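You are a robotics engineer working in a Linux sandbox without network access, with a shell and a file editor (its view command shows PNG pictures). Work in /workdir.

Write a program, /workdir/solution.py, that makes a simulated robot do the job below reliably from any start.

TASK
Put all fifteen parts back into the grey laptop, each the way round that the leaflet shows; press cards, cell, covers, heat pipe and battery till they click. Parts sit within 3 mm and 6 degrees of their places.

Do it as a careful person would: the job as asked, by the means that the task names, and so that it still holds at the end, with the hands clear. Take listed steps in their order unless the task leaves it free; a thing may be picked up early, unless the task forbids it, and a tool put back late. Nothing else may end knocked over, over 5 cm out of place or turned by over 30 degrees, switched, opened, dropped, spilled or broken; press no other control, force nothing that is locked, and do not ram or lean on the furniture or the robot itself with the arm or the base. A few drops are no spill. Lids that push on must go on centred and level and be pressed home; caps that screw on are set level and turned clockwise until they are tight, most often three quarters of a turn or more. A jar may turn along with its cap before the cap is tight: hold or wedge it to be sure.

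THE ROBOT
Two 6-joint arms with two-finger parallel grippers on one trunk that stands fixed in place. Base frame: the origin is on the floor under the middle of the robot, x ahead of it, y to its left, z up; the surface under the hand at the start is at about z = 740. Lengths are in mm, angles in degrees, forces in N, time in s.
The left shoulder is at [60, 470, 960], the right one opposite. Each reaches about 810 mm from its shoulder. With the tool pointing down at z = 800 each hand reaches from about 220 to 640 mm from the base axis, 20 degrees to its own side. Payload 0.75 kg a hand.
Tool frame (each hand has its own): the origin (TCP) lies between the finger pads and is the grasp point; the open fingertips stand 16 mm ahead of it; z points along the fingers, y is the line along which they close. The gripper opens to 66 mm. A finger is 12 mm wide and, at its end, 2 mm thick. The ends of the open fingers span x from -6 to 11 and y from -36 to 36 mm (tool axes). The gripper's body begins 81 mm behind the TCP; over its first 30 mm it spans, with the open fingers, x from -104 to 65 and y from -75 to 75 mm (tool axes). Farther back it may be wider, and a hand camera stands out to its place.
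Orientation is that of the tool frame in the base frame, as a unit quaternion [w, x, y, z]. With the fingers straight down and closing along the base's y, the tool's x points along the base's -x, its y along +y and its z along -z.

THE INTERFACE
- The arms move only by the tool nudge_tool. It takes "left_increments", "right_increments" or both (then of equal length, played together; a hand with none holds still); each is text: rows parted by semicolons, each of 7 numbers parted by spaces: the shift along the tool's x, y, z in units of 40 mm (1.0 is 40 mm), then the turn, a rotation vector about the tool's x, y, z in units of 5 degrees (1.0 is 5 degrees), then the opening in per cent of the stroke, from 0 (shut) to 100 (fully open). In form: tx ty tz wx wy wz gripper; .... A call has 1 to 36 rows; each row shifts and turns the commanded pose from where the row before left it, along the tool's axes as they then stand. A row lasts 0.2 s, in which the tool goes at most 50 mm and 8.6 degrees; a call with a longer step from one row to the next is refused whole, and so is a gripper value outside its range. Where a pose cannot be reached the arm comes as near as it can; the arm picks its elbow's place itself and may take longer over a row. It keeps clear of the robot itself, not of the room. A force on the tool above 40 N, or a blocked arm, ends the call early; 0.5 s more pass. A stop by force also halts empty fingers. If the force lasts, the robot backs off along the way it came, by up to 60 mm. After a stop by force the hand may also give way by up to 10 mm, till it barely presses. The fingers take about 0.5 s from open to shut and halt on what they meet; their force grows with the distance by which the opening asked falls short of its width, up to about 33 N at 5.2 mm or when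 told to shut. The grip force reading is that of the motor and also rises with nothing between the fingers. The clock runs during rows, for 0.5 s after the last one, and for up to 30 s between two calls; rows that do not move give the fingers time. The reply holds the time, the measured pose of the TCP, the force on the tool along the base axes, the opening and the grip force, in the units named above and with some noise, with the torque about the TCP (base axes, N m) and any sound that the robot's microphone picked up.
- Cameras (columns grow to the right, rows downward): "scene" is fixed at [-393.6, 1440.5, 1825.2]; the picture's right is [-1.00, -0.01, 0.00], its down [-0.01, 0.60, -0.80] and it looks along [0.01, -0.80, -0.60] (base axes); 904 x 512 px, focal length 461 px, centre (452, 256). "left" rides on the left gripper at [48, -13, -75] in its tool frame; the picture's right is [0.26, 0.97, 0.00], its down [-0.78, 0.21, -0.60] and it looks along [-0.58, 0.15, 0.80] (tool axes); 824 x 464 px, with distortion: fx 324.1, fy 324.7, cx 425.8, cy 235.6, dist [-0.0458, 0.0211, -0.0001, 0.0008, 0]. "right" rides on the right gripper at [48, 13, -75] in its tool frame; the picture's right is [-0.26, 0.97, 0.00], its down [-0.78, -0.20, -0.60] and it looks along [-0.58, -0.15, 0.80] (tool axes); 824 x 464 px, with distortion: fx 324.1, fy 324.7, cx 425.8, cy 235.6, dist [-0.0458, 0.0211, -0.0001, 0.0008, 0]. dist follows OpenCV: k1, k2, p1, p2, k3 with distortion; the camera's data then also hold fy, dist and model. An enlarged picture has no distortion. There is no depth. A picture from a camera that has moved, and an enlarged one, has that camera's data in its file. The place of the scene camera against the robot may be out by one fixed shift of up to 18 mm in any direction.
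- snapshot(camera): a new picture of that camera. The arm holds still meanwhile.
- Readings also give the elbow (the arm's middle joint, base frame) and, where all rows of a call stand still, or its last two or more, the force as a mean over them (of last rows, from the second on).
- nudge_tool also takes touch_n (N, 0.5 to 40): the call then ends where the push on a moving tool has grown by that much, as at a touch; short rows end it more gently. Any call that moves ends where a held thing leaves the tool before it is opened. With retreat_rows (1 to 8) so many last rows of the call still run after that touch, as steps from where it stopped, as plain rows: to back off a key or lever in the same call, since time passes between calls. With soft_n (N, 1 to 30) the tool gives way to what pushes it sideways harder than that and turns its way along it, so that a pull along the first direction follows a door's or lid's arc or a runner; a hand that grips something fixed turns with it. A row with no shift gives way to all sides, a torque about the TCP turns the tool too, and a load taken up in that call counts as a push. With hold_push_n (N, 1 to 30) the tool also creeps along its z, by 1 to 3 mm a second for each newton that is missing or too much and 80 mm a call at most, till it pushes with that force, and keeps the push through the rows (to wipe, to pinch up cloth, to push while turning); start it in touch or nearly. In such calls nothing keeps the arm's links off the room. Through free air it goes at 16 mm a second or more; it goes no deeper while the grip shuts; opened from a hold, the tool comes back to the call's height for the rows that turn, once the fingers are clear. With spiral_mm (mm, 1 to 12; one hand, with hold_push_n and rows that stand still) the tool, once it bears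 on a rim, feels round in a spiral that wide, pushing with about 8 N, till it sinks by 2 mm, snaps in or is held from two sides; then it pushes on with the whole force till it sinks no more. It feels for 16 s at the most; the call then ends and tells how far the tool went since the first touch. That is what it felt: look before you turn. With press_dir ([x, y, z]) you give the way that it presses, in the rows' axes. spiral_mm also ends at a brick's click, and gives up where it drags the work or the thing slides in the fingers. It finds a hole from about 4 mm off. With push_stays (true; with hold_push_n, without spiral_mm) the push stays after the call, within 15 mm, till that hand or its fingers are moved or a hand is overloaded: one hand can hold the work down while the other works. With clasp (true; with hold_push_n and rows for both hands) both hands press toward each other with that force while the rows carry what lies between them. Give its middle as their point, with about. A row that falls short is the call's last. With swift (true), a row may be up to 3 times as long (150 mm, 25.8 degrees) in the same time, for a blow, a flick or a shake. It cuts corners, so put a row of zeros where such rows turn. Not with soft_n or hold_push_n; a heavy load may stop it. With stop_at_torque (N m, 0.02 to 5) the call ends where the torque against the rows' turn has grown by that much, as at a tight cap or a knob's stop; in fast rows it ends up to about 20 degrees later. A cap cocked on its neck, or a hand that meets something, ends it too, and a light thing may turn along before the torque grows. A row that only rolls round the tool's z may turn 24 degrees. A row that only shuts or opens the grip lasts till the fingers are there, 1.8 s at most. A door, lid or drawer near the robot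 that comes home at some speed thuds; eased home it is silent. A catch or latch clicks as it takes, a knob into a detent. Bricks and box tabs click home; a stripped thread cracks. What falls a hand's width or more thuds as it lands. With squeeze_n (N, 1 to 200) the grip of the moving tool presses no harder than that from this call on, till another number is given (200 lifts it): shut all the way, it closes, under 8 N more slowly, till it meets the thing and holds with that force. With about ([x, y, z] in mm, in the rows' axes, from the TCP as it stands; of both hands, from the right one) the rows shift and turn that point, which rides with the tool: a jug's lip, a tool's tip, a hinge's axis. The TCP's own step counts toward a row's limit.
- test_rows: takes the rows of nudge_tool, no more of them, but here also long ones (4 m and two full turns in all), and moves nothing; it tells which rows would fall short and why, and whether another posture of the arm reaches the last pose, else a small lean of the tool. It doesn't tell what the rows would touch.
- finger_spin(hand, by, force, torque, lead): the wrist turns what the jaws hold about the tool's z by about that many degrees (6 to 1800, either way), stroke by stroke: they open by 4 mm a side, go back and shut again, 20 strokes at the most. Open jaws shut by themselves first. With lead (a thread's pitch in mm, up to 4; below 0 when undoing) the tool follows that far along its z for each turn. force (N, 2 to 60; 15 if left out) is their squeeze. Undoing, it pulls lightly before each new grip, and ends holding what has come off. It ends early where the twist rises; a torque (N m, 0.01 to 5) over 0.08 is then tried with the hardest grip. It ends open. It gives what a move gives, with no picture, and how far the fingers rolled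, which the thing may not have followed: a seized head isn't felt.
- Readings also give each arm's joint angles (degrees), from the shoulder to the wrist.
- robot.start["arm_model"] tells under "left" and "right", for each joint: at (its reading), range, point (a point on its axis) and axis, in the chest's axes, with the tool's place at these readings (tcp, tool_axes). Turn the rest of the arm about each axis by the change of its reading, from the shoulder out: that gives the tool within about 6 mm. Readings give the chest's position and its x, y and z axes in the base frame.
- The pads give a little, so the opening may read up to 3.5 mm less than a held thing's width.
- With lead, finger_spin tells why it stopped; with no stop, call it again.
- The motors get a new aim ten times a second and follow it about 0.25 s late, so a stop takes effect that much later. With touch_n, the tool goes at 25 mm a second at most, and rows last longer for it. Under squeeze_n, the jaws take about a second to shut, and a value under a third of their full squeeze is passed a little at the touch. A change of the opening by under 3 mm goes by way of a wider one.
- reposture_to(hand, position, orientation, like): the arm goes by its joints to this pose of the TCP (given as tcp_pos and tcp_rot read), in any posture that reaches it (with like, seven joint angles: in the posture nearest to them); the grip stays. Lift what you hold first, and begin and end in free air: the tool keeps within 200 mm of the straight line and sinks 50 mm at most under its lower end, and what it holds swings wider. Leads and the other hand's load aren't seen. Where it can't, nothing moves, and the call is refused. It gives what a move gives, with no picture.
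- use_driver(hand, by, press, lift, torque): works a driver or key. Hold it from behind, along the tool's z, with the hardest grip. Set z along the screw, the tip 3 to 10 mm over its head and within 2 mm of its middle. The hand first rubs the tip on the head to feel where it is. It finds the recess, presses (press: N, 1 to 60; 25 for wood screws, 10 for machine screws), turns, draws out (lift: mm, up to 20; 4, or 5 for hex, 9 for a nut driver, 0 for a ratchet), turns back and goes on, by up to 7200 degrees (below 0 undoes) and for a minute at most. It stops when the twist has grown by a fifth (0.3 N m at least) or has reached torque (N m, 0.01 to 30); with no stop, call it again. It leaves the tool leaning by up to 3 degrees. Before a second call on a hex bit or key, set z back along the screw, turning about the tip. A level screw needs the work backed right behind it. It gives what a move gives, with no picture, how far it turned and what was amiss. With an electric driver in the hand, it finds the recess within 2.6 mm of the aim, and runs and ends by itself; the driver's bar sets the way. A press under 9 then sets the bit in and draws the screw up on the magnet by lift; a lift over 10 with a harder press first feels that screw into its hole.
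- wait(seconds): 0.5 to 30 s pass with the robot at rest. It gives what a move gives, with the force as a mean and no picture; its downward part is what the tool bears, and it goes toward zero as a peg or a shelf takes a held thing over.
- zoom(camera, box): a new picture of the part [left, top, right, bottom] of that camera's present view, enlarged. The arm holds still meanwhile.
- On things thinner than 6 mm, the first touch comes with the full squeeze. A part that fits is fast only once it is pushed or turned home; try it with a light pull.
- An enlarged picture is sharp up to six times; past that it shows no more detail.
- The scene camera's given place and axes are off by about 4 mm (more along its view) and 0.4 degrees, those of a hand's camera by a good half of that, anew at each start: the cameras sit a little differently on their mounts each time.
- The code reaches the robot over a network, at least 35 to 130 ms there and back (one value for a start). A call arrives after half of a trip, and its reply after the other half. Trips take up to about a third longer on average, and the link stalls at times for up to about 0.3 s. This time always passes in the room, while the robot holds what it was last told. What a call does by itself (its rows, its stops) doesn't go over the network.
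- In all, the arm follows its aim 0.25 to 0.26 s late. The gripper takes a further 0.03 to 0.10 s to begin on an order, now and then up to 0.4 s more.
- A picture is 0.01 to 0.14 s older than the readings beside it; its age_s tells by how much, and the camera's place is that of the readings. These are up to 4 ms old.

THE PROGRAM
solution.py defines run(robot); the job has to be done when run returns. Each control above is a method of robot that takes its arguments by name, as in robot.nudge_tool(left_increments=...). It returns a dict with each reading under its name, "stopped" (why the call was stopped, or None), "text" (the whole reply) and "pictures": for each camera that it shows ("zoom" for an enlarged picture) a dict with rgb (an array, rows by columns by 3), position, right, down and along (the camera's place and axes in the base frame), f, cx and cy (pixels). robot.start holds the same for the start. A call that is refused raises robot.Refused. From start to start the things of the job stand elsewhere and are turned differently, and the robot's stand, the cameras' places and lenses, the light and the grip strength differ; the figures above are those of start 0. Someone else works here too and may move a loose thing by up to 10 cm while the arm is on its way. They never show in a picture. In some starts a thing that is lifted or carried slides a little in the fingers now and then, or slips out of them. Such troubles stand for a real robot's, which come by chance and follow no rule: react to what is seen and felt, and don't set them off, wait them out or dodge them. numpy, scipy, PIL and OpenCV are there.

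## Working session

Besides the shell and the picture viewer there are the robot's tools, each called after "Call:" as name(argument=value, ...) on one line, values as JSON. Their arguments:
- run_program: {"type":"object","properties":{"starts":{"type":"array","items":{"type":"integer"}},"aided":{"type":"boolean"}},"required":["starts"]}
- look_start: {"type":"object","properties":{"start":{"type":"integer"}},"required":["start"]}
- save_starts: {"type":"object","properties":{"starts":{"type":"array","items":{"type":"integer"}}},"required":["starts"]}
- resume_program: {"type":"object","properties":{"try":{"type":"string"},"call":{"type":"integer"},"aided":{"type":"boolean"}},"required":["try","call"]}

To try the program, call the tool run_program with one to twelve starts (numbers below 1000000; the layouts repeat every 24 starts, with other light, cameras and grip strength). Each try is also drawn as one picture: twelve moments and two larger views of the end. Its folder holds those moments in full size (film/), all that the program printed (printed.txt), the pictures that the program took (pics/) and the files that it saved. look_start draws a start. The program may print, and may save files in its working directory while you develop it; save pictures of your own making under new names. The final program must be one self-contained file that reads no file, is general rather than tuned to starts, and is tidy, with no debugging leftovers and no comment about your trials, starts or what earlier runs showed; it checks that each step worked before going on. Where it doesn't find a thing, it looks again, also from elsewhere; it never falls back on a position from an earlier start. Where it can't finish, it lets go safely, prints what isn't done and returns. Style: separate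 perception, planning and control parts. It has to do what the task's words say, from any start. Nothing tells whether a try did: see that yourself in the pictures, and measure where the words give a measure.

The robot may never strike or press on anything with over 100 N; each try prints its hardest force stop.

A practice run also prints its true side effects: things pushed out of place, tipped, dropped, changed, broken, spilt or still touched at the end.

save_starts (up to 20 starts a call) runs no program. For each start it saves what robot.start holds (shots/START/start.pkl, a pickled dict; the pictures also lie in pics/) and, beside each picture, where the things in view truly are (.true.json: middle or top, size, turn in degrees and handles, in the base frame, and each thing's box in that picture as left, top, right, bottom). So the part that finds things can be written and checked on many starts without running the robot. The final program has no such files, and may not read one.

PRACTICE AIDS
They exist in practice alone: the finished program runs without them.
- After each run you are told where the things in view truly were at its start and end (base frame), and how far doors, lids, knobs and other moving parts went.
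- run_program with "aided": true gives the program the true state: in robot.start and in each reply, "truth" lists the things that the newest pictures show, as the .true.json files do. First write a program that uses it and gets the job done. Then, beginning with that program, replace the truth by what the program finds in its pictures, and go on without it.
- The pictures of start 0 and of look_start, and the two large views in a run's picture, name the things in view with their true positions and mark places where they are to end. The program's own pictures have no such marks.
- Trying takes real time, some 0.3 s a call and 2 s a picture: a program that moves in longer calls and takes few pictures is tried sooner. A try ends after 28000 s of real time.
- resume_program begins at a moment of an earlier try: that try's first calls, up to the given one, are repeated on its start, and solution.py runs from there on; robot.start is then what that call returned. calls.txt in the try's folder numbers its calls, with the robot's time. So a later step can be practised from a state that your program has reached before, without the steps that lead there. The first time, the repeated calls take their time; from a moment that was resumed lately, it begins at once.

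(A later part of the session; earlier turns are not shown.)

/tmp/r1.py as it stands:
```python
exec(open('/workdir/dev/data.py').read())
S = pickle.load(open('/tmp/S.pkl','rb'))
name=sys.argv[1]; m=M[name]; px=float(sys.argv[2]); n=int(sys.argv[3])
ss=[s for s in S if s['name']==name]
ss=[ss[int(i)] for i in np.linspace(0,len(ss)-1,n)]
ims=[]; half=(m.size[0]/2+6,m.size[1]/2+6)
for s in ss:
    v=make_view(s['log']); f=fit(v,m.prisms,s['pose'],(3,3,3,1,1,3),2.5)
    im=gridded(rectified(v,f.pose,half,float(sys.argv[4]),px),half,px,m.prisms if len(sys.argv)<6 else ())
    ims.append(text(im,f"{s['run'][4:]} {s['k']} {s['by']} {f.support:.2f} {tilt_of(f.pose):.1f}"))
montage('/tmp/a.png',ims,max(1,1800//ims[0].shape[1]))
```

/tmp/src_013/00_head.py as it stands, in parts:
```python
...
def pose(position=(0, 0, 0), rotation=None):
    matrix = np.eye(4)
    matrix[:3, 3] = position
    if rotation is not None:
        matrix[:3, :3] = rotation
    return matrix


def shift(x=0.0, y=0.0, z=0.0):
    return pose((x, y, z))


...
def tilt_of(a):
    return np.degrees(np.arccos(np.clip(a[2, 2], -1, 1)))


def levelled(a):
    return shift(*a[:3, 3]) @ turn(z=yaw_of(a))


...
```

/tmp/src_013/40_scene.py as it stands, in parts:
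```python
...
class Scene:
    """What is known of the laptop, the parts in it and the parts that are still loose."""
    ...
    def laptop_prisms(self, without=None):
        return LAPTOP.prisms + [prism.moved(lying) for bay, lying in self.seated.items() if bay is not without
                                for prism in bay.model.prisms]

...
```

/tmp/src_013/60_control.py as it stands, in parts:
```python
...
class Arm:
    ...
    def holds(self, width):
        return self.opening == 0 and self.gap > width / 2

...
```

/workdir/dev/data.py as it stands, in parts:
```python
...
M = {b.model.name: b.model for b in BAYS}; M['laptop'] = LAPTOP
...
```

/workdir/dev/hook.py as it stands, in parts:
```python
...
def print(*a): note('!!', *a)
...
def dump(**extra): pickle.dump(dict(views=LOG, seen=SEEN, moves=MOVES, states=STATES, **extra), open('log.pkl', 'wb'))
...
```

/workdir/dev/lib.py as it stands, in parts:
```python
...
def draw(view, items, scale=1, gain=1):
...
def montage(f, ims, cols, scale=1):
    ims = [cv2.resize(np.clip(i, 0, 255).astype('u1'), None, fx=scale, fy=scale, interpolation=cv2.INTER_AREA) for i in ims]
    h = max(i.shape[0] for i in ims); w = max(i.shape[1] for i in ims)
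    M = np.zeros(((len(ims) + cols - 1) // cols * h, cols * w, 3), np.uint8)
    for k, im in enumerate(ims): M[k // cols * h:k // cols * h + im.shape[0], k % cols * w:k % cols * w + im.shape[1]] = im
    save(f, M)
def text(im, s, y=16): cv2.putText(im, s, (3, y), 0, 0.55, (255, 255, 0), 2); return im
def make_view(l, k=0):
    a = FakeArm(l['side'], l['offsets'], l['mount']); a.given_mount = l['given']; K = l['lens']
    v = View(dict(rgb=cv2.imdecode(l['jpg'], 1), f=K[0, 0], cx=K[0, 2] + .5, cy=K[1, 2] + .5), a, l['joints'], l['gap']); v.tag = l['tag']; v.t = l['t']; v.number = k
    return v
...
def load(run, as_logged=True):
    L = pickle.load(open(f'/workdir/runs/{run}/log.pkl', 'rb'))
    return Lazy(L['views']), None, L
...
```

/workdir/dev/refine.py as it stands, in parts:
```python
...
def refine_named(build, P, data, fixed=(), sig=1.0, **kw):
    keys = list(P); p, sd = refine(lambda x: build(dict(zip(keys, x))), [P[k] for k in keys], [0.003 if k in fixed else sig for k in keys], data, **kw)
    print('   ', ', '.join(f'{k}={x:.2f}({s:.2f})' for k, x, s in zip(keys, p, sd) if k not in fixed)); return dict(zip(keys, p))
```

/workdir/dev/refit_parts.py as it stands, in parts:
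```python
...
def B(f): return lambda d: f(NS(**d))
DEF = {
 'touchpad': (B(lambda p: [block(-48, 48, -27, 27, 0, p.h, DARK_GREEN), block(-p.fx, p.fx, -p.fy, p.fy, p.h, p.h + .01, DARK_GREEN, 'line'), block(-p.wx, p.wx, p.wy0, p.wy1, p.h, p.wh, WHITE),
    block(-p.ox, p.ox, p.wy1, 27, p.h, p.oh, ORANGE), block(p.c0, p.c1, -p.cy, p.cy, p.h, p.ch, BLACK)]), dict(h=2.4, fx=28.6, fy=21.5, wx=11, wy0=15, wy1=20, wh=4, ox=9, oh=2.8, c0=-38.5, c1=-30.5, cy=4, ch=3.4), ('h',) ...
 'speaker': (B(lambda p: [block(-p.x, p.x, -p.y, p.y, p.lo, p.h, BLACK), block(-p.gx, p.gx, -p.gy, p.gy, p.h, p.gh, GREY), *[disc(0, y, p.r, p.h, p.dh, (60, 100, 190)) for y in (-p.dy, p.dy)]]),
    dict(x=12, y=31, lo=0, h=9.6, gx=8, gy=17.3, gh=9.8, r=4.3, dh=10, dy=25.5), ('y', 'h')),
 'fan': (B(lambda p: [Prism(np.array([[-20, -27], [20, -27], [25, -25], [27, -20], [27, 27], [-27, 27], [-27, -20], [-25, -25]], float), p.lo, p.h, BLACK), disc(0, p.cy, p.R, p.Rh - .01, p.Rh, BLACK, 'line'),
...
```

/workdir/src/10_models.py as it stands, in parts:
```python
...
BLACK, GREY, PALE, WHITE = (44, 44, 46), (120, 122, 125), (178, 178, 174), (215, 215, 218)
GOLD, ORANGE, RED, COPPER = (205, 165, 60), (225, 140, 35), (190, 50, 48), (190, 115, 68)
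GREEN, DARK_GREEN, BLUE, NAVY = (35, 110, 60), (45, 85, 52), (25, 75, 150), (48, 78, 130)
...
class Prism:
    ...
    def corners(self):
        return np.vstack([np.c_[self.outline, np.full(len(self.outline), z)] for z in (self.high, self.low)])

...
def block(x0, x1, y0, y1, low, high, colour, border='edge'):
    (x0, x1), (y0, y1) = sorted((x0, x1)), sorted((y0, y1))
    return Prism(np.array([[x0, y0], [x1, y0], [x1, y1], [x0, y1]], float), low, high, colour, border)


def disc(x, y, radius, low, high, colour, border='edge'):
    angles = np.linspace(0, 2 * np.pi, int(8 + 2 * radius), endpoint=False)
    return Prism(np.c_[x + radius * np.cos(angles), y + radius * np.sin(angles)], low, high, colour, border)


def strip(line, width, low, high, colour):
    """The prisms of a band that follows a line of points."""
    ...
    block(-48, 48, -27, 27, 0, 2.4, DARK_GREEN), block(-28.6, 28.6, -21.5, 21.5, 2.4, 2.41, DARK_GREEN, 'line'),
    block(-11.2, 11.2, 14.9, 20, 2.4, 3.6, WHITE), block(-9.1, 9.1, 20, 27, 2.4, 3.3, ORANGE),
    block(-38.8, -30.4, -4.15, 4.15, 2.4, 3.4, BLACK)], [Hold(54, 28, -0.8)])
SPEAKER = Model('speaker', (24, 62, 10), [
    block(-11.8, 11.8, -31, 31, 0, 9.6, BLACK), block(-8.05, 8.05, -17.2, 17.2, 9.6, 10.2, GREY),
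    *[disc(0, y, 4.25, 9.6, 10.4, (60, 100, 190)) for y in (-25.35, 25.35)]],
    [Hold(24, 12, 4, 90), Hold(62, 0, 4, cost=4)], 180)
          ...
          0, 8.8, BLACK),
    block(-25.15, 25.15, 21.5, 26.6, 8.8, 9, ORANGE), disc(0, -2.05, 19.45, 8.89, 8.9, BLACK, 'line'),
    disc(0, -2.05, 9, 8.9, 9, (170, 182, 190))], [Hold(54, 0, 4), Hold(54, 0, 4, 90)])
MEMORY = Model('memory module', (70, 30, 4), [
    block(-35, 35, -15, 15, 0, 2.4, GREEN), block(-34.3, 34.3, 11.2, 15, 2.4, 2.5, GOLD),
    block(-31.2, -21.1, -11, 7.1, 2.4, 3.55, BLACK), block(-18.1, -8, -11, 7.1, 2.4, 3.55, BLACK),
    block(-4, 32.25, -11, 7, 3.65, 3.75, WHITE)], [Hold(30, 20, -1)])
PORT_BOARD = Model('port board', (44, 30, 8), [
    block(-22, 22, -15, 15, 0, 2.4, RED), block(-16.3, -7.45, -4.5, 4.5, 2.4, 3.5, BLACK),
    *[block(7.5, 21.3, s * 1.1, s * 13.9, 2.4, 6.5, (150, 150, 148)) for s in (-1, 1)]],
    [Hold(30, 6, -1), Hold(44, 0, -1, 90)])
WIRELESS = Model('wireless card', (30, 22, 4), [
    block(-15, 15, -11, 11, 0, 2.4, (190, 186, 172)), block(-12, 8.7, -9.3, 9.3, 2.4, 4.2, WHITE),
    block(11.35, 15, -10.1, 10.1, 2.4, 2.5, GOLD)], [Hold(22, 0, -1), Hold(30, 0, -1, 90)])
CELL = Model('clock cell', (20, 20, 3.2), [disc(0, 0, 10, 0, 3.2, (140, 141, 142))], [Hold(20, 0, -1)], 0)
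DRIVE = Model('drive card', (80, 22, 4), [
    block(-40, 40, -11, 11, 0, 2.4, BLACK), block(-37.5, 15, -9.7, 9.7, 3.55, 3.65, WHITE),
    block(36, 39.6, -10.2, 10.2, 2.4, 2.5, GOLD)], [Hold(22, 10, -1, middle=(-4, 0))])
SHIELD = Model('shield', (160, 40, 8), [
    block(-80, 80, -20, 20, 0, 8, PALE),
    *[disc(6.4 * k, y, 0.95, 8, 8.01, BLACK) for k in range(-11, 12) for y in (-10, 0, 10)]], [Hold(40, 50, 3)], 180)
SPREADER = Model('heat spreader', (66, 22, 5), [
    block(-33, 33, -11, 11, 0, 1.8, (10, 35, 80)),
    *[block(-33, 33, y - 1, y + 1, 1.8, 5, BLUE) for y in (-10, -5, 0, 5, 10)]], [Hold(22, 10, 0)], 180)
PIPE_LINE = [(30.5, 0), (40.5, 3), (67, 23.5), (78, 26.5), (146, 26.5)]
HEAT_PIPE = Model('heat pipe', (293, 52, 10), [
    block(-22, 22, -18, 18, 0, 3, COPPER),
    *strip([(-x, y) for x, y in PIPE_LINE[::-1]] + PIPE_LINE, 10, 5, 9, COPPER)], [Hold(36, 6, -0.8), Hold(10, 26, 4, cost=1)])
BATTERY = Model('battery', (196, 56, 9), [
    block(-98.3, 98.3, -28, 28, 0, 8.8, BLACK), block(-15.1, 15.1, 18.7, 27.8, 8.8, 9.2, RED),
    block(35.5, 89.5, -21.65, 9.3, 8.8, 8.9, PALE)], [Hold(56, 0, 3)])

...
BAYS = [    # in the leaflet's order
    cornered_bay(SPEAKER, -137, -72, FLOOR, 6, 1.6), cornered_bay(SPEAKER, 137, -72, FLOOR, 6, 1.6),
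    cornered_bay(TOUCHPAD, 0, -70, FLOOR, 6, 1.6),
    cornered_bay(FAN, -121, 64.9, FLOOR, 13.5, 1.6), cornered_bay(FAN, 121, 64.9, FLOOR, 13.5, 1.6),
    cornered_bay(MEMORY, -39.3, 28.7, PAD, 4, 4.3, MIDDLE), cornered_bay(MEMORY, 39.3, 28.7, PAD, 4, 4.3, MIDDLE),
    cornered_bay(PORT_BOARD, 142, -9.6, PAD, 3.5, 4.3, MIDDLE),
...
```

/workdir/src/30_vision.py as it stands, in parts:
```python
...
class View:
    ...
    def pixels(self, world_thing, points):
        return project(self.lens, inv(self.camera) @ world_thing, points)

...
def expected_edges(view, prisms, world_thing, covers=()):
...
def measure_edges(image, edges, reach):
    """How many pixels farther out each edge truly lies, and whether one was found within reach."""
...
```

View /tmp/a.png

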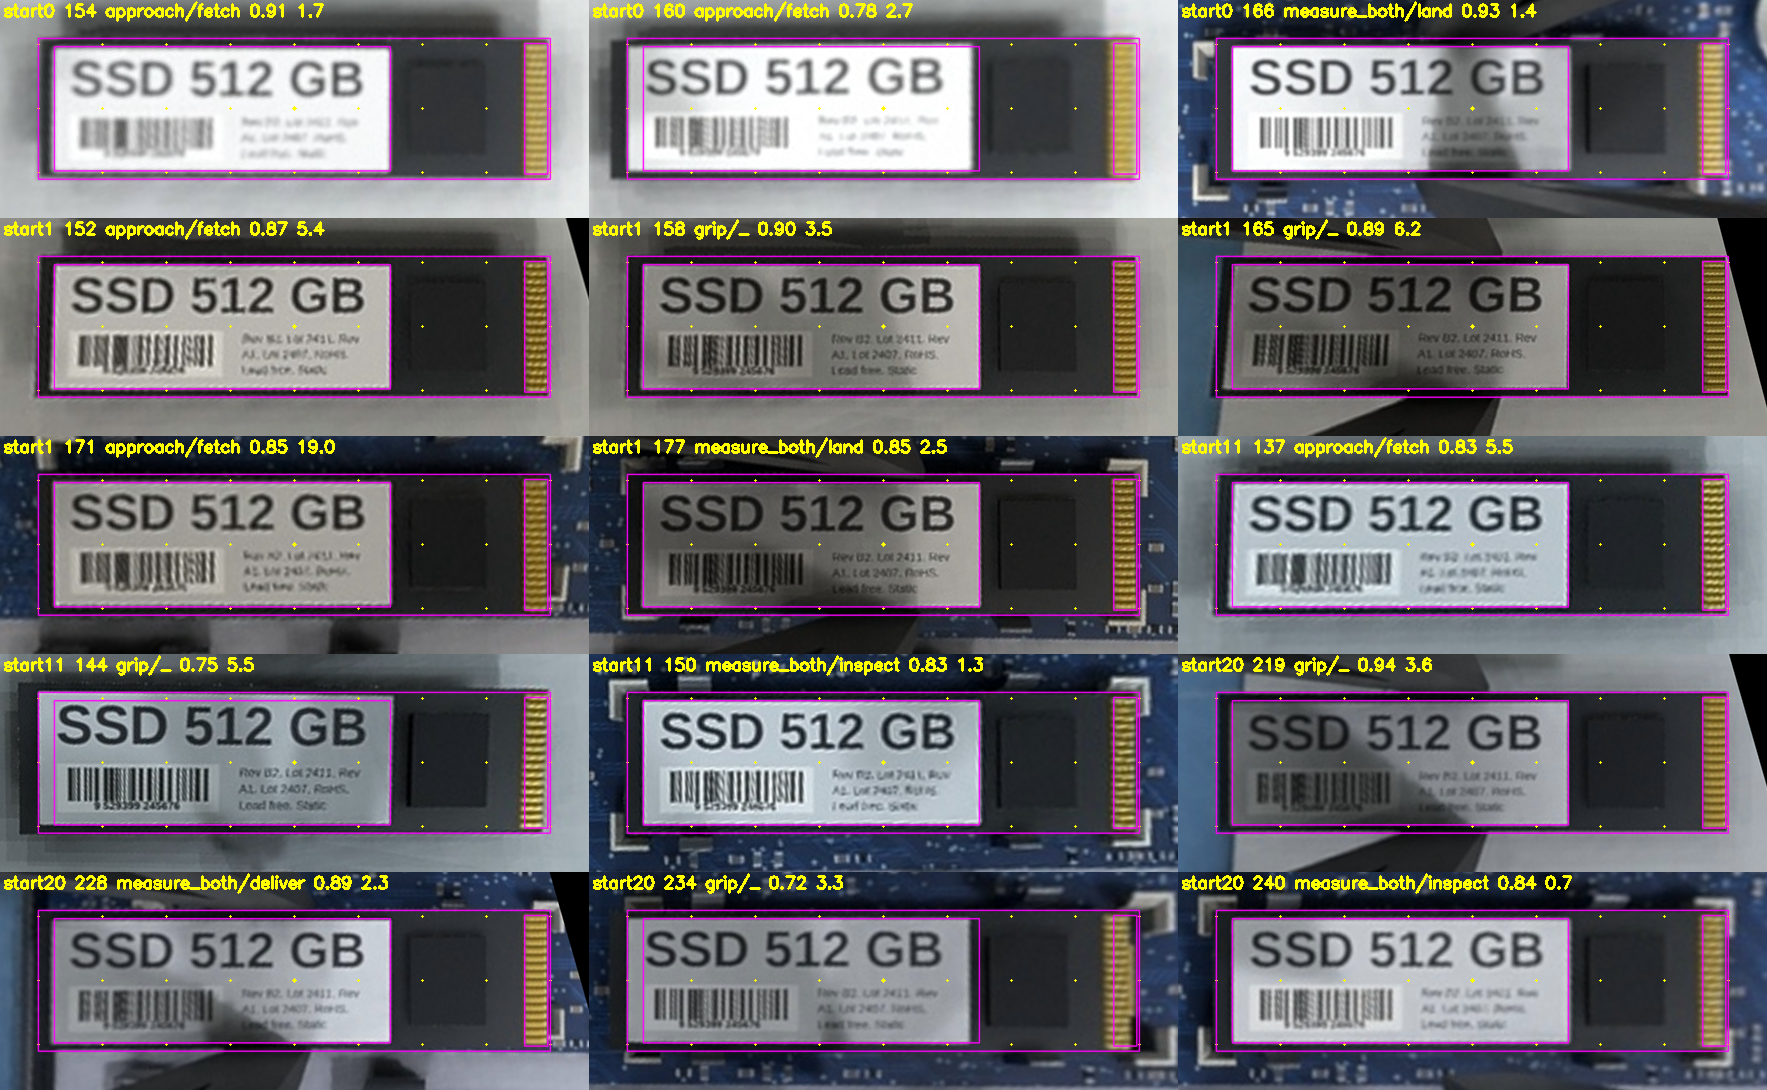

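```bash
cd /workdir && cat > dev/gold.py <<'E'
"gold.py: best pose per logged sighting, by many starts"
exec(open('/workdir/dev/data.py').read())
from multiprocessing import Pool
cv2.setNumThreads(1)
S = [s for s in pickle.load(open('/tmp/S.pkl','rb')) if s['name'] != 'laptop']
def wide_support(v, prisms, T):
    e = expected_edges(v, prisms, T)
    if len(e.points) < 12: return 0
    sc = v.lens[0, 0] / (inv(T) @ v.camera)[2, 3]
    off, f = measure_edges(v.image, e, round(2 * max(3, 1.5 * sc)) / 2)
    return e.lengths[f & (abs(off) < max(1, 0.45 * sc))].sum() / e.lengths.sum()
def work(i):
    s = S[i]; v = make_view(s['log']); m = M[s['name']]; best = []
    for base in (s['pose'], s['guess']):
        for dx, dy in ((0, 0), (2.5, 0), (-2.5, 0), (0, 2.5), (0, -2.5)):
            f = fit(v, m.prisms, base @ shift(dx, dy), (3, 3, 3, 2, 2, 3), 1.8)
            best.append((wide_support(v, m.prisms, f.pose), f.support, f.length, f.pose))
    return max(best, key=lambda b: b[0])
if __name__ == '__main__':
    t = time.time()
    with Pool(2) as p: R = p.map(work, range(len(S)), 8)
    for s, r in zip(S, R): s['wide'], s['gsupport'], s['length'], s['gold'] = r
    pickle.dump(S, open('/tmp/G.pkl', 'wb')); print(len(S), time.time() - t)
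    for n in M:
        w = np.array([s['wide'] for s in S if s['name'] == n])
        if len(w): print(f'{n:16}', len(w), np.percentile(w, [0, 10, 50, 90]), np.percentile([s['gsupport'] for s in S if s['name'] == n], [0, 10, 50, 90]))
E
OMP_NUM_THREADS=1 python dev/gold.py
```

```text
679 237.17672657966614
speaker          71 [0.85 0.9  0.97 0.98] [0.68 0.93 0.97 0.98]
touchpad         41 [0.74 0.83 0.88 0.91] [0.71 0.87 0.93 0.96]
fan              52 [0.86 0.9  0.96 0.99] [0.83 0.93 0.98 0.99]
memory module    64 [0.91 0.93 0.97 0.99] [0.65 0.94 0.97 0.99]
port board       35 [0.68 0.71 0.86 0.97] [0.69 0.72 0.87 0.98]
wireless card    47 [0.83 0.85 0.9  0.97] [0.8  0.88 0.95 0.99]
clock cell       121 [0.36 0.46 0.93 1.  ] [0.36 0.48 0.96 1.  ]
drive card       81 [0.67 0.77 0.84 0.91] [0.67 0.78 0.86 0.92]
shield           49 [0.88 0.9  1.   1.  ] [0.76 0.9  1.   1.  ]
heat spreader    38 [0.8  0.85 0.93 0.96] [0.8  0.86 0.93 0.97]
heat pipe        34 [0.67 0.69 0.76 0.89] [0.73 0.75 0.82 0.95]
battery          46 [0.78 0.83 0.93 0.99] [0.8  0.86 0.96 0.99]
```

```bash
cd /workdir && tail -n1 runs/013_*/printed.txt; cat > dev/worst.py <<'E'
"worst.py name count [share]: rectified views with edge hits"
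exec(open('/workdir/dev/data.py').read())
S = pickle.load(open('/tmp/G.pkl','rb'))
name=sys.argv[1]; m=M[name]; n=int(sys.argv[2]); share=float(sys.argv[3]) if len(sys.argv)>3 else 1
ss=sorted([s for s in S if s['name']==name], key=lambda s:s['wide'])
ss=[ss[int(i)] for i in np.linspace(0,len(ss)*share-1,n)]
ims=[]
for s in ss:
    v=make_view(s['log']); f=fit(v,m.prisms,s['gold'],(3,3,3,2,2,3),1.0)
    p=v.pixels(f.pose,np.vstack([q.corners() for q in m.prisms])); lo=np.clip(p.min(0)-15,0,[823,463]).astype(int); hi=np.clip(p.max(0)+15,0,[824,464]).astype(int)
    z=min(440/(hi-lo)[0],340/(hi-lo)[1]); im=draw(v,[(m.prisms,f.pose)],z,1.3)[int(lo[1]*z):int(hi[1]*z),int(lo[0]*z):int(hi[0]*z)].copy()
    ims.append(text(im,f"{s['run'][9:]} {s['k']} {s['by'][-7:]} {f.support:.2f} t{tilt_of(f.pose):.1f}"))
montage('/tmp/a.png',ims,4)
E
python dev/worst.py "port board" 12
```

```text
==> runs/013_start0/printed.txt <==
1133.1 #779 cpu 144 views 228

==> runs/013_start1/printed.txt <==
1140.4 #776 cpu 139 views 232

==> runs/013_start11/printed.txt <==
 865.1 #586 cpu 110 views 192

==> runs/013_start20/printed.txt <==
1405.7 #893 cpu 195 views 299
```

View /tmp/a.png

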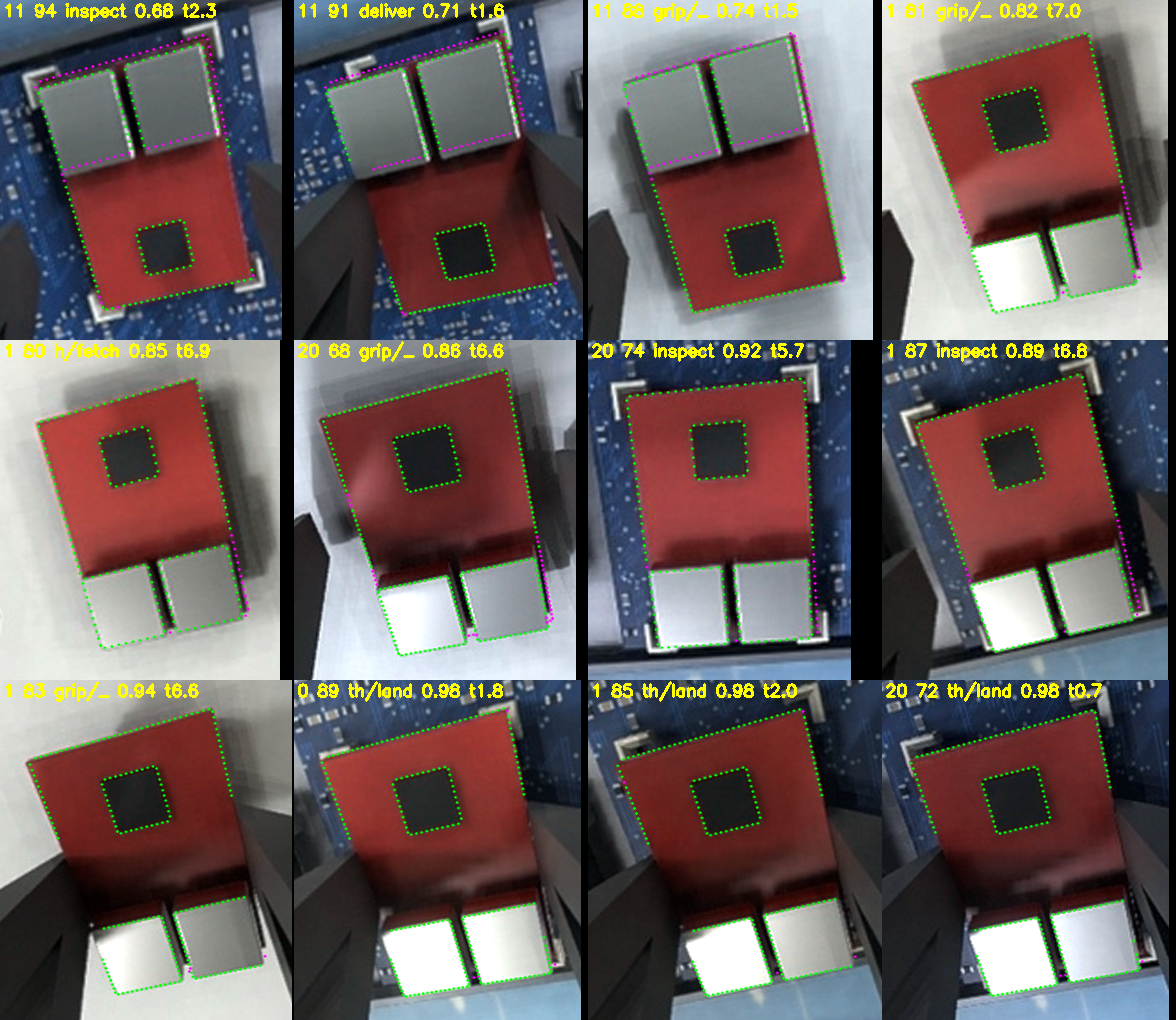

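```bash
cd /workdir && cat > /tmp/rp.py <<'E'
exec(open('/workdir/dev/refit_parts.py').read().replace("if __name__ == '__main__':","if 0:"))
S = pickle.load(open('/tmp/G.pkl', 'rb'))
def flat(name, n=30):
    ss = [s for s in S if s['name'] == name and s['wide'] > 0.6 and s['log']['gap'] > M[name].holds[0].width + 4.5 and tilt_of(s['gold'])<9]
    ss = [ss[int(i)] for i in np.linspace(0, len(ss) - 1, min(len(ss), n))]
    return [[make_view(s['log']), levelled(s['gold'])] for s in ss]
name='port board'
build, P, fixed = DEF[name]
for upd in (dict(ph=8,x0=7.5,x1=22), dict(ph=8,x0=6,x1=20.5), dict(ph=6,x0=7,x1=22)):
    d=flat(name); print(len(d))
    refine_named(build, {**P,**upd}, d, fixed, 1.0, rounds=(2.5, 2, 1.5, 1.5, 1.0, 0.7, 0.7, 0.7), spread=(3, 3, 3, 0.1, 0.1, 2))
    print([round(tilt_of(x[1]),1) for x in d])
E
python /tmp/rp.py; python /tmp/r1.py "port board" 8 12 8 1
```

```text
17
   median px 0.19 within 1px 0.89 3768
    c0=-16.66(0.06), c1=-7.65(0.09), cy=4.50(0.05), ch=3.22(0.29), x0=6.48(0.09), x1=21.35(0.12), y0=1.03(0.04), y1=13.97(0.05), ph=8.30(0.19)
[np.float64(0.0), np.float64(0.0), np.float64(0.0), np.float64(0.0), np.float64(0.0), np.float64(0.0), np.float64(0.0), np.float64(0.0), np.float64(0.0), np.float64(0.0), np.float64(0.0), np.float64(0.0), np.float64(0.0), np.float64(0.0), np.float64(0.0), np.float64(0.0), np.float64(0.0)]
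17
   median px 0.19 within 1px 0.89 3778
    c0=-16.66(0.06), c1=-7.67(0.09), cy=4.50(0.05), ch=3.25(0.29), x0=6.45(0.09), x1=21.31(0.12), y0=1.03(0.04), y1=13.96(0.05), ph=8.35(0.19)
[np.float64(0.0), np.float64(0.0), np.float64(0.0), np.float64(0.0), np.float64(0.0), np.float64(0.0), np.float64(0.0), np.float64(0.0), np.float64(0.0), np.float64(0.0), np.float64(0.0), np.float64(0.0), np.float64(0.0), np.float64(0.0), np.float64(0.0), np.float64(0.0), np.float64(0.0)]
17
   median px 0.19 within 1px 0.89 3762
    c0=-16.66(0.07), c1=-7.65(0.09), cy=4.51(0.05), ch=3.18(0.29), x0=6.50(0.09), x1=21.38(0.12), y0=1.03(0.04), y1=13.98(0.05), ph=8.22(0.19)
[np.float64(0.0), np.float64(0.0), np.float64(0.0), np.float64(0.0), np.float64(0.0), np.float64(0.0), np.float64(0.0), np.float64(0.0), np.float64(0.0), np.float64(0.0), np.float64(0.0), np.float64(0.0), np.float64(0.0), np.float64(0.0), np.float64(0.0), np.float64(0.0), np.float64(0.0)]
```

View /tmp/a.png

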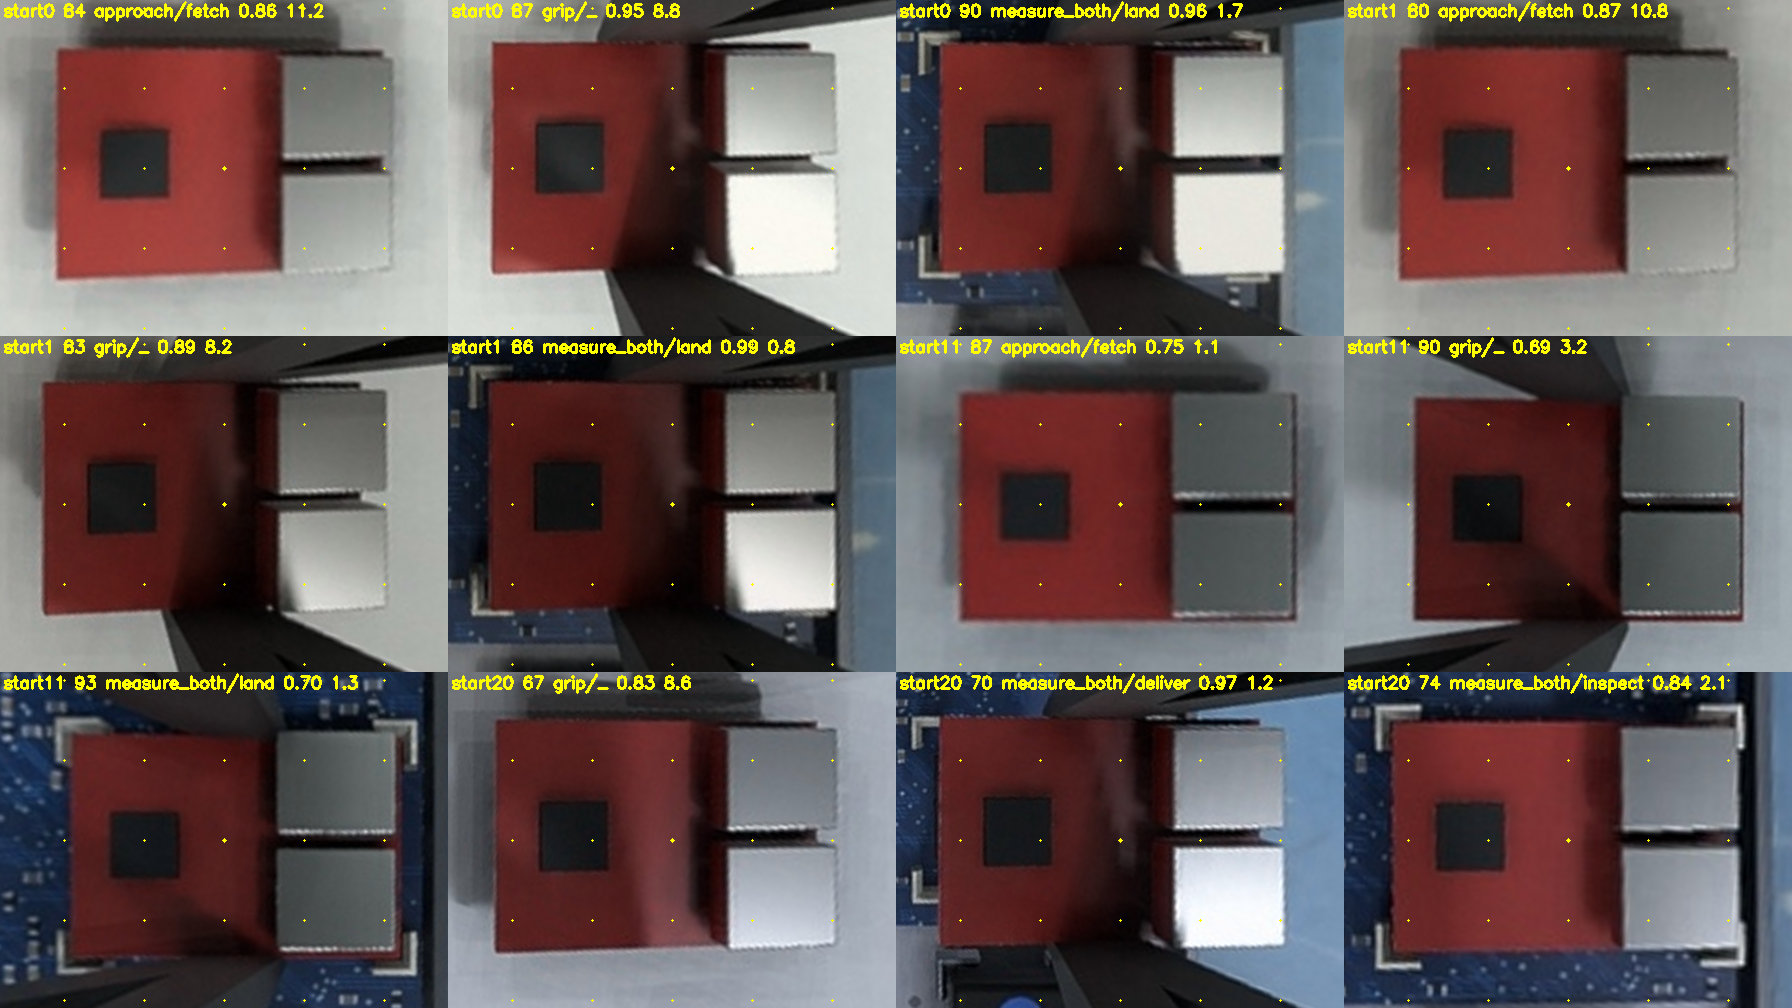

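```bash
cd /workdir && cat > /tmp/rp.py <<'E'
exec(open('/workdir/dev/refit_parts.py').read().replace("if __name__ == '__main__':","if 0:"))
cv2.setNumThreads(1)
S = pickle.load(open('/tmp/G.pkl', 'rb'))
def flat(name, n=30):
    ss = [s for s in S if s['name'] == name and s['wide'] > 0.6 and s['log']['gap'] > M[name].holds[0].width + 4.5 and tilt_of(s['gold'])<5]
    ss = [ss[int(i)] for i in np.linspace(0, len(ss) - 1, min(len(ss), n))]
    return [[make_view(s['log']), levelled(s['gold'])] for s in ss]
DEF['drive card']=(B(lambda p: [block(-40, 40, -11, 11, 0, p.h, BLACK), block(p.w0, p.w1, -p.wy, p.wy, p.wh - .1, p.wh, WHITE), block(p.g0, p.g1, -p.gy, p.gy, p.h, p.h + .1, GOLD)]),
    dict(h=2.4, w0=-37.5, w1=15, wy=9.7, wh=3.6, g0=36, g1=39.6, gy=10.2), ('h',))
for name in sys.argv[1:]:
    build, P, fixed = DEF[name]
    d=flat(name); print(name, len(d))
    refine_named(build, P, d, fixed, 1.0, rounds=(2, 1.5, 1.5, 1.0, 0.7, 0.7, 0.7), spread=(3, 3, 3, 0.3, 0.3, 2))
E
export OMP_NUM_THREADS=1; python /tmp/rp.py touchpad speaker fan "memory module" > /tmp/o1 & python /tmp/rp.py "wireless card" "drive card" "heat spreader" battery shield "clock cell"> /tmp/o2; wait; cat /tmp/o1 /tmp/o2; python dev/worst.py "heat pipe" 12
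```

```text
touchpad 20
   median px 0.23 within 1px 0.89 8277
    fx=28.62(0.03), fy=21.50(0.02), wx=11.22(0.07), wy0=14.79(0.04), wy1=19.93(0.03), wh=3.43(0.38), ox=9.05(0.05), oh=4.33(0.25), c0=-38.78(0.17), c1=-30.49(0.07), cy=4.13(0.06), ch=2.34(0.52)
speaker 30
   median px 0.12 within 1px 0.97 7781
    x=11.80(0.02), lo=0.94(0.81), gx=8.08(0.02), gy=17.15(0.03), gh=10.93(0.14), r=4.25(0.03), dh=11.02(0.20), dy=25.26(0.04)
fan 24
   median px 0.14 within 1px 0.93 7419
    lo=0.04(0.98), cy=-2.06(0.04), R=19.43(0.03), Rh=9.21(0.13), ox=25.14(0.06), oy=21.49(0.04), oy1=26.62(0.06), oh=8.83(0.20), r=9.00(1.00), hh=9.20(1.00)
memory module 30
   median px 0.08 within 1px 0.97 12762
    gx=34.30(0.07), gy=11.22(0.03), gy1=15.06(0.03), a0=-31.22(0.06), a1=-21.18(0.04), b0=-18.15(0.05), b1=-8.08(0.04), y0=-11.01(0.05), y1=7.11(0.04), ch=3.64(0.17), w0=-4.04(0.04), w1=32.22(0.06), wy0=-11.08(0.05), wy1=7.02(0.03), wh=3.91(0.19)
wireless card 14
   median px 0.12 within 1px 0.96 2419
    w0=-12.29(0.07), w1=8.24(0.08), wy=9.32(0.04), wh=4.31(0.23), g0=11.10(0.08), g1=14.94(0.09), gy=10.10(0.09)
drive card 30
   median px 0.17 within 1px 0.84 9895
    w0=-37.01(0.06), w1=15.24(0.08), wy=9.58(0.02), wh=4.12(0.13), g0=36.54(0.09), g1=40.07(0.10), gy=10.31(0.05)
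heat spreader 9
   median px 0.16 within 1px 0.95 4900
    h=3.67(0.38), dy=5.04(0.02), w=1.04(0.02)
battery 20
   median px 0.16 within 1px 0.94 8699
    x=98.63(0.10), lo=-0.00(1.00), rx=15.16(0.06), ry=18.67(0.03), ry1=27.81(0.06), rh=9.44(0.23), l0=35.59(0.05), l1=89.76(0.15), ly0=-21.71(0.03), ly1=9.24(0.04)
shield 21
   median px 0.1 within 1px 0.99 17755
    dx=6.40(0.00), dy=10.00(0.01), r=0.88(0.01)
clock cell 30
   median px 0.15 within 1px 0.95 1296
    r=9.99(0.00)
```

View /tmp/a.png

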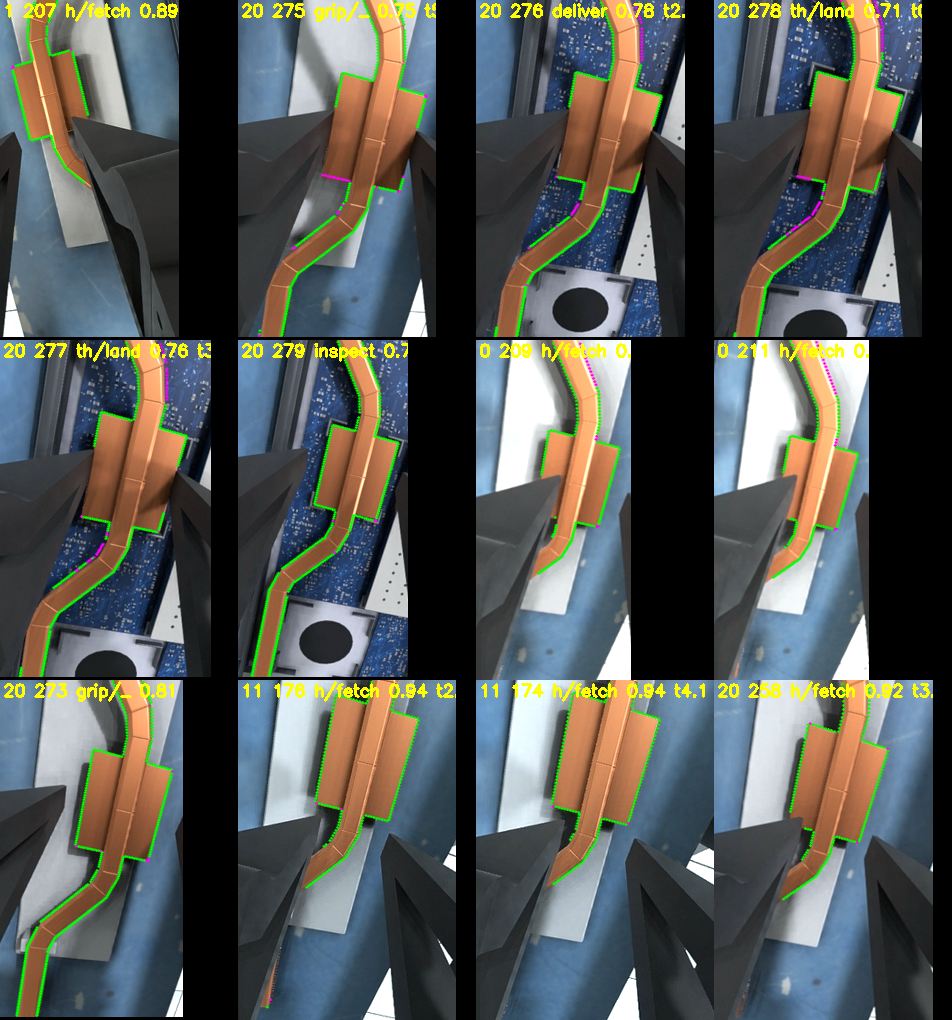

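```bash
cd /workdir && cat > /tmp/rp2.py <<'E'
exec(open('/workdir/dev/refit_parts.py').read().replace("if __name__ == '__main__':","if 0:"))
S = pickle.load(open('/tmp/G.pkl', 'rb'))
ss = [s for s in S if s['name'] == 'heat pipe']
d=[[make_view(s['log']), s['gold'] if s['log']['gap']<40 else levelled(s['gold'])] for s in ss]
def build(p):
    line=[(p.x0,p.y0),(p.x1,p.y1),(p.x2,p.y2),(p.x3,p.y3),(146,p.y3)]
    return [block(-p.px, p.px, -18, 18, 0, p.ph, COPPER), *strip([(-x, y) for x, y in line[::-1]] + line, p.w, p.lo, p.hi, COPPER)]
refine_named(B(build), dict(x0=30.5,y0=0,x1=40.5,y1=3,x2=67,y2=23.5,x3=78,y3=26.5,px=22,ph=3,w=10,lo=5,hi=9), d, ('ph',), 1.0, rounds=(2, 1.5, 1.5, 1.0, 0.7, 0.7, 0.7), spread=(3, 3, 3, 1, 0.6, 2))
E
python /tmp/rp2.py; python dev/worst.py fan 8
```

```text
   median px 0.31 within 1px 0.9 7372
    x0=30.22(0.22), y0=-0.03(0.04), x1=40.24(0.19), y1=3.02(0.11), x2=66.73(0.39), y2=23.97(0.27), x3=77.70(0.48), y3=27.69(0.12), px=22.04(0.04), w=9.69(0.06), lo=4.60(0.34), hi=7.93(0.31)
```

View /tmp/a.png

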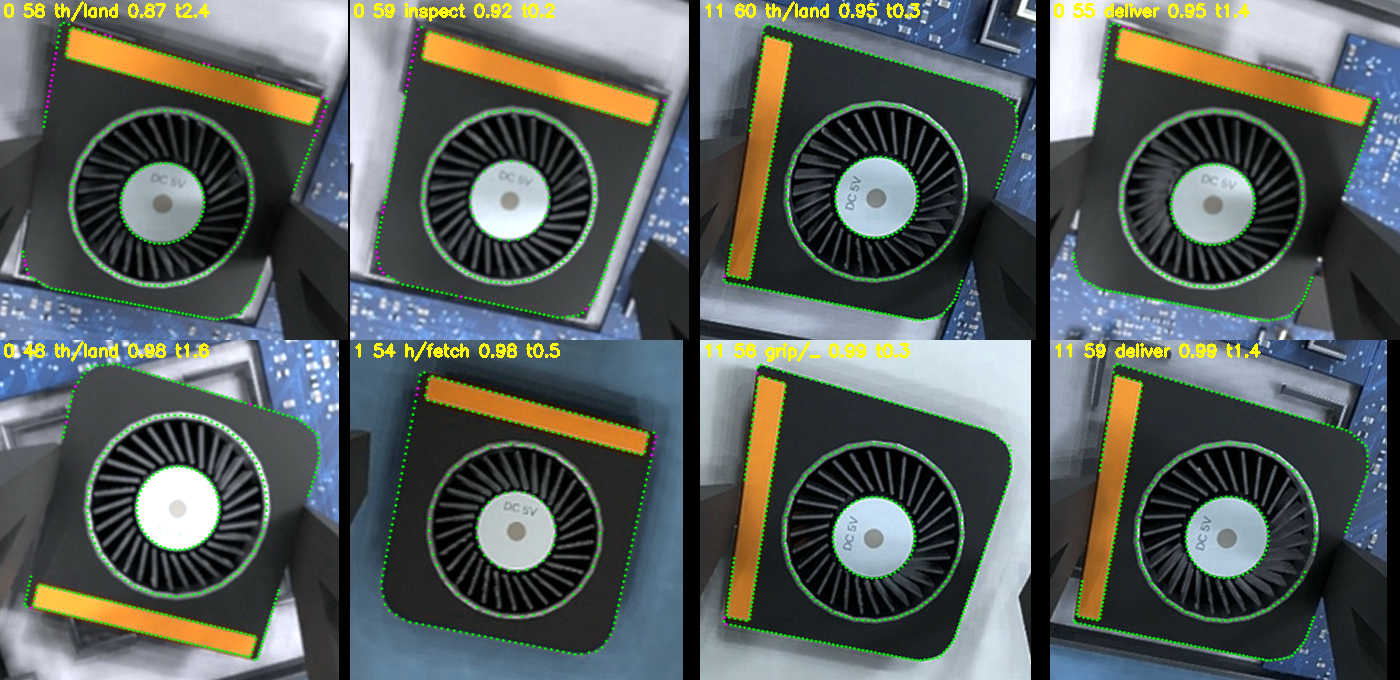

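```bash
cd /workdir && python - <<'E'
p='src/10_models.py'; s=open(p).read()
def rep(a,b):
    global s
    assert a in s, a
    s=s.replace(a,b)
rep("block(-11.2, 11.2, 14.9, 20, 2.4, 3.6, WHITE), block(-9.1, 9.1, 20, 27, 2.4, 3.3, ORANGE)","block(-11.2, 11.2, 14.8, 20, 2.4, 3.8, WHITE), block(-9.05, 9.05, 20, 27, 2.4, 3.7, ORANGE)")
rep("block(-38.8, -30.4, -4.15, 4.15, 2.4, 3.4, BLACK)","block(-38.8, -30.45, -4.15, 4.15, 2.4, 3.2, BLACK)")
rep("-17.2, 17.2, 9.6, 10.2, GREY","-17.2, 17.2, 9.6, 10.6, GREY")
rep("disc(0, y, 4.25, 9.6, 10.4, (60, 100, 190)) for y in (-25.35, 25.35)","disc(0, y, 4.25, 9.6, 10.7, (60, 100, 190)) for y in (-25.3, 25.3)")
rep("disc(0, -2.05, 19.45, 8.89, 8.9, BLACK, 'line'),\n    disc(0, -2.05, 9, 8.9, 9, (170, 182, 190))","disc(0, -2.05, 19.45, 9, 9.1, BLACK, 'line'),\n    disc(0, -2.05, 9, 9.1, 9.2, (170, 182, 190))")
rep("2.4, 3.55, BLACK), block(-18.1, -8, -11, 7.1, 2.4, 3.55, BLACK)","2.4, 3.6, BLACK), block(-18.1, -8.05, -11, 7.1, 2.4, 3.6, BLACK)")
rep("block(-31.2, -21.1,","block(-31.2, -21.15,")
rep("-11, 7, 3.65, 3.75, WHITE","-11.05, 7, 3.8, 3.9, WHITE")
rep("block(-16.3, -7.45, -4.5, 4.5, 2.4, 3.5, BLACK)","block(-16.65, -7.65, -4.5, 4.5, 2.4, 3.4, BLACK)")
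rep("block(7.5, 21.3, s * 1.1, s * 13.9, 2.4, 6.5,","block(6.5, 21.4, s * 1.05, s * 13.95, 2.4, 8.1,")
rep("block(-12, 8.7, -9.3, 9.3, 2.4, 4.2, WHITE),\n    block(11.35, 15,","block(-12.25, 8.3, -9.3, 9.3, 2.4, 4.2, WHITE),\n    block(11.15, 15,")
rep("block(-37.5, 15, -9.7, 9.7, 3.55, 3.65, WHITE),\n    block(36, 39.6, -10.2, 10.2,","block(-37.05, 15.2, -9.6, 9.6, 3.9, 4, WHITE),\n    block(36.5, 40, -10.3, 10.3,")
rep("disc(6.4 * k, y, 0.95,","disc(6.4 * k, y, 0.9,")
rep("block(-33, 33, -11, 11, 0, 1.8, (10, 35, 80)),\n    *[block(-33, 33, y - 1, y + 1, 1.8, 5, BLUE)","block(-33, 33, -11, 11, 0, 3, (10, 35, 80)),\n    *[block(-33, 33, y - 1, y + 1, 3, 5, BLUE)")
rep("[(30.5, 0), (40.5, 3), (67, 23.5), (78, 26.5), (146, 26.5)]","[(30.2, 0), (40.2, 3), (66.7, 24), (77.7, 27.6), (146, 27.6)]")
rep("PIPE_LINE, 10, 5, 9, COPPER","PIPE_LINE, 9.7, 4.6, 8.2, COPPER")
rep("block(-98.3, 98.3, -28, 28, 0, 8.8, BLACK), block(-15.1, 15.1, 18.7, 27.8, 8.8, 9.2, RED),\n    block(35.5, 89.5, -21.65, 9.3,","block(-98.4, 98.4, -28, 28, 0, 8.8, BLACK), block(-15.15, 15.15, 18.7, 27.8, 8.8, 9.3, RED),\n    block(35.55, 89.65, -21.7, 9.25,")
open(p,'w').write(s)
E
cat > dev/lapshow.py <<'E'
exec(open('/workdir/dev/data.py').read())
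S = pickle.load(open('/tmp/S.pkl','rb')); G={(s['run'],s['k']):s for s in pickle.load(open('/tmp/G.pkl','rb'))}
def lapcase(s):
    v=make_view(s['log']); sc=Scene(s['pose']); sc.seated={BAYS[i]:T for i,T in s['log']['seated'].items()}
    g=G.get((s['run'],s['k'])); cov=[(M[g['name']],g['gold'])] if g else []
    return v,sc,cov
if __name__=='__main__':
    ss=[s for s in S if s['name']=='laptop' and s['run']==sys.argv[1] and s['log']['tag'] in [int(a) for a in sys.argv[2:]] and 'land' in s['by']]
    ss=list({s['log']['tag']:s for s in ss}.values()); ims=[]
    for s in ss:
        v,sc,cov=lapcase(s); f=fit(v,sc.laptop_prisms(),sc.level,(4,4,2,.5,.5,1),3,cov)
        ims.append(text(draw(v,[(sc.laptop_prisms(),f.pose,cov)],1.1,1.4),f"{s['k']} bay {s['log']['tag']} {f.support:.2f} {f.length:.0f} tilt {tilt_of(f.pose):.1f} z {f.pose[2,3]:.1f}"))
    montage('/tmp/a.png',ims,2)
E
python dev/lapshow.py 013_start11 0 2 3 5 7 8
```

```text
(no output)
```

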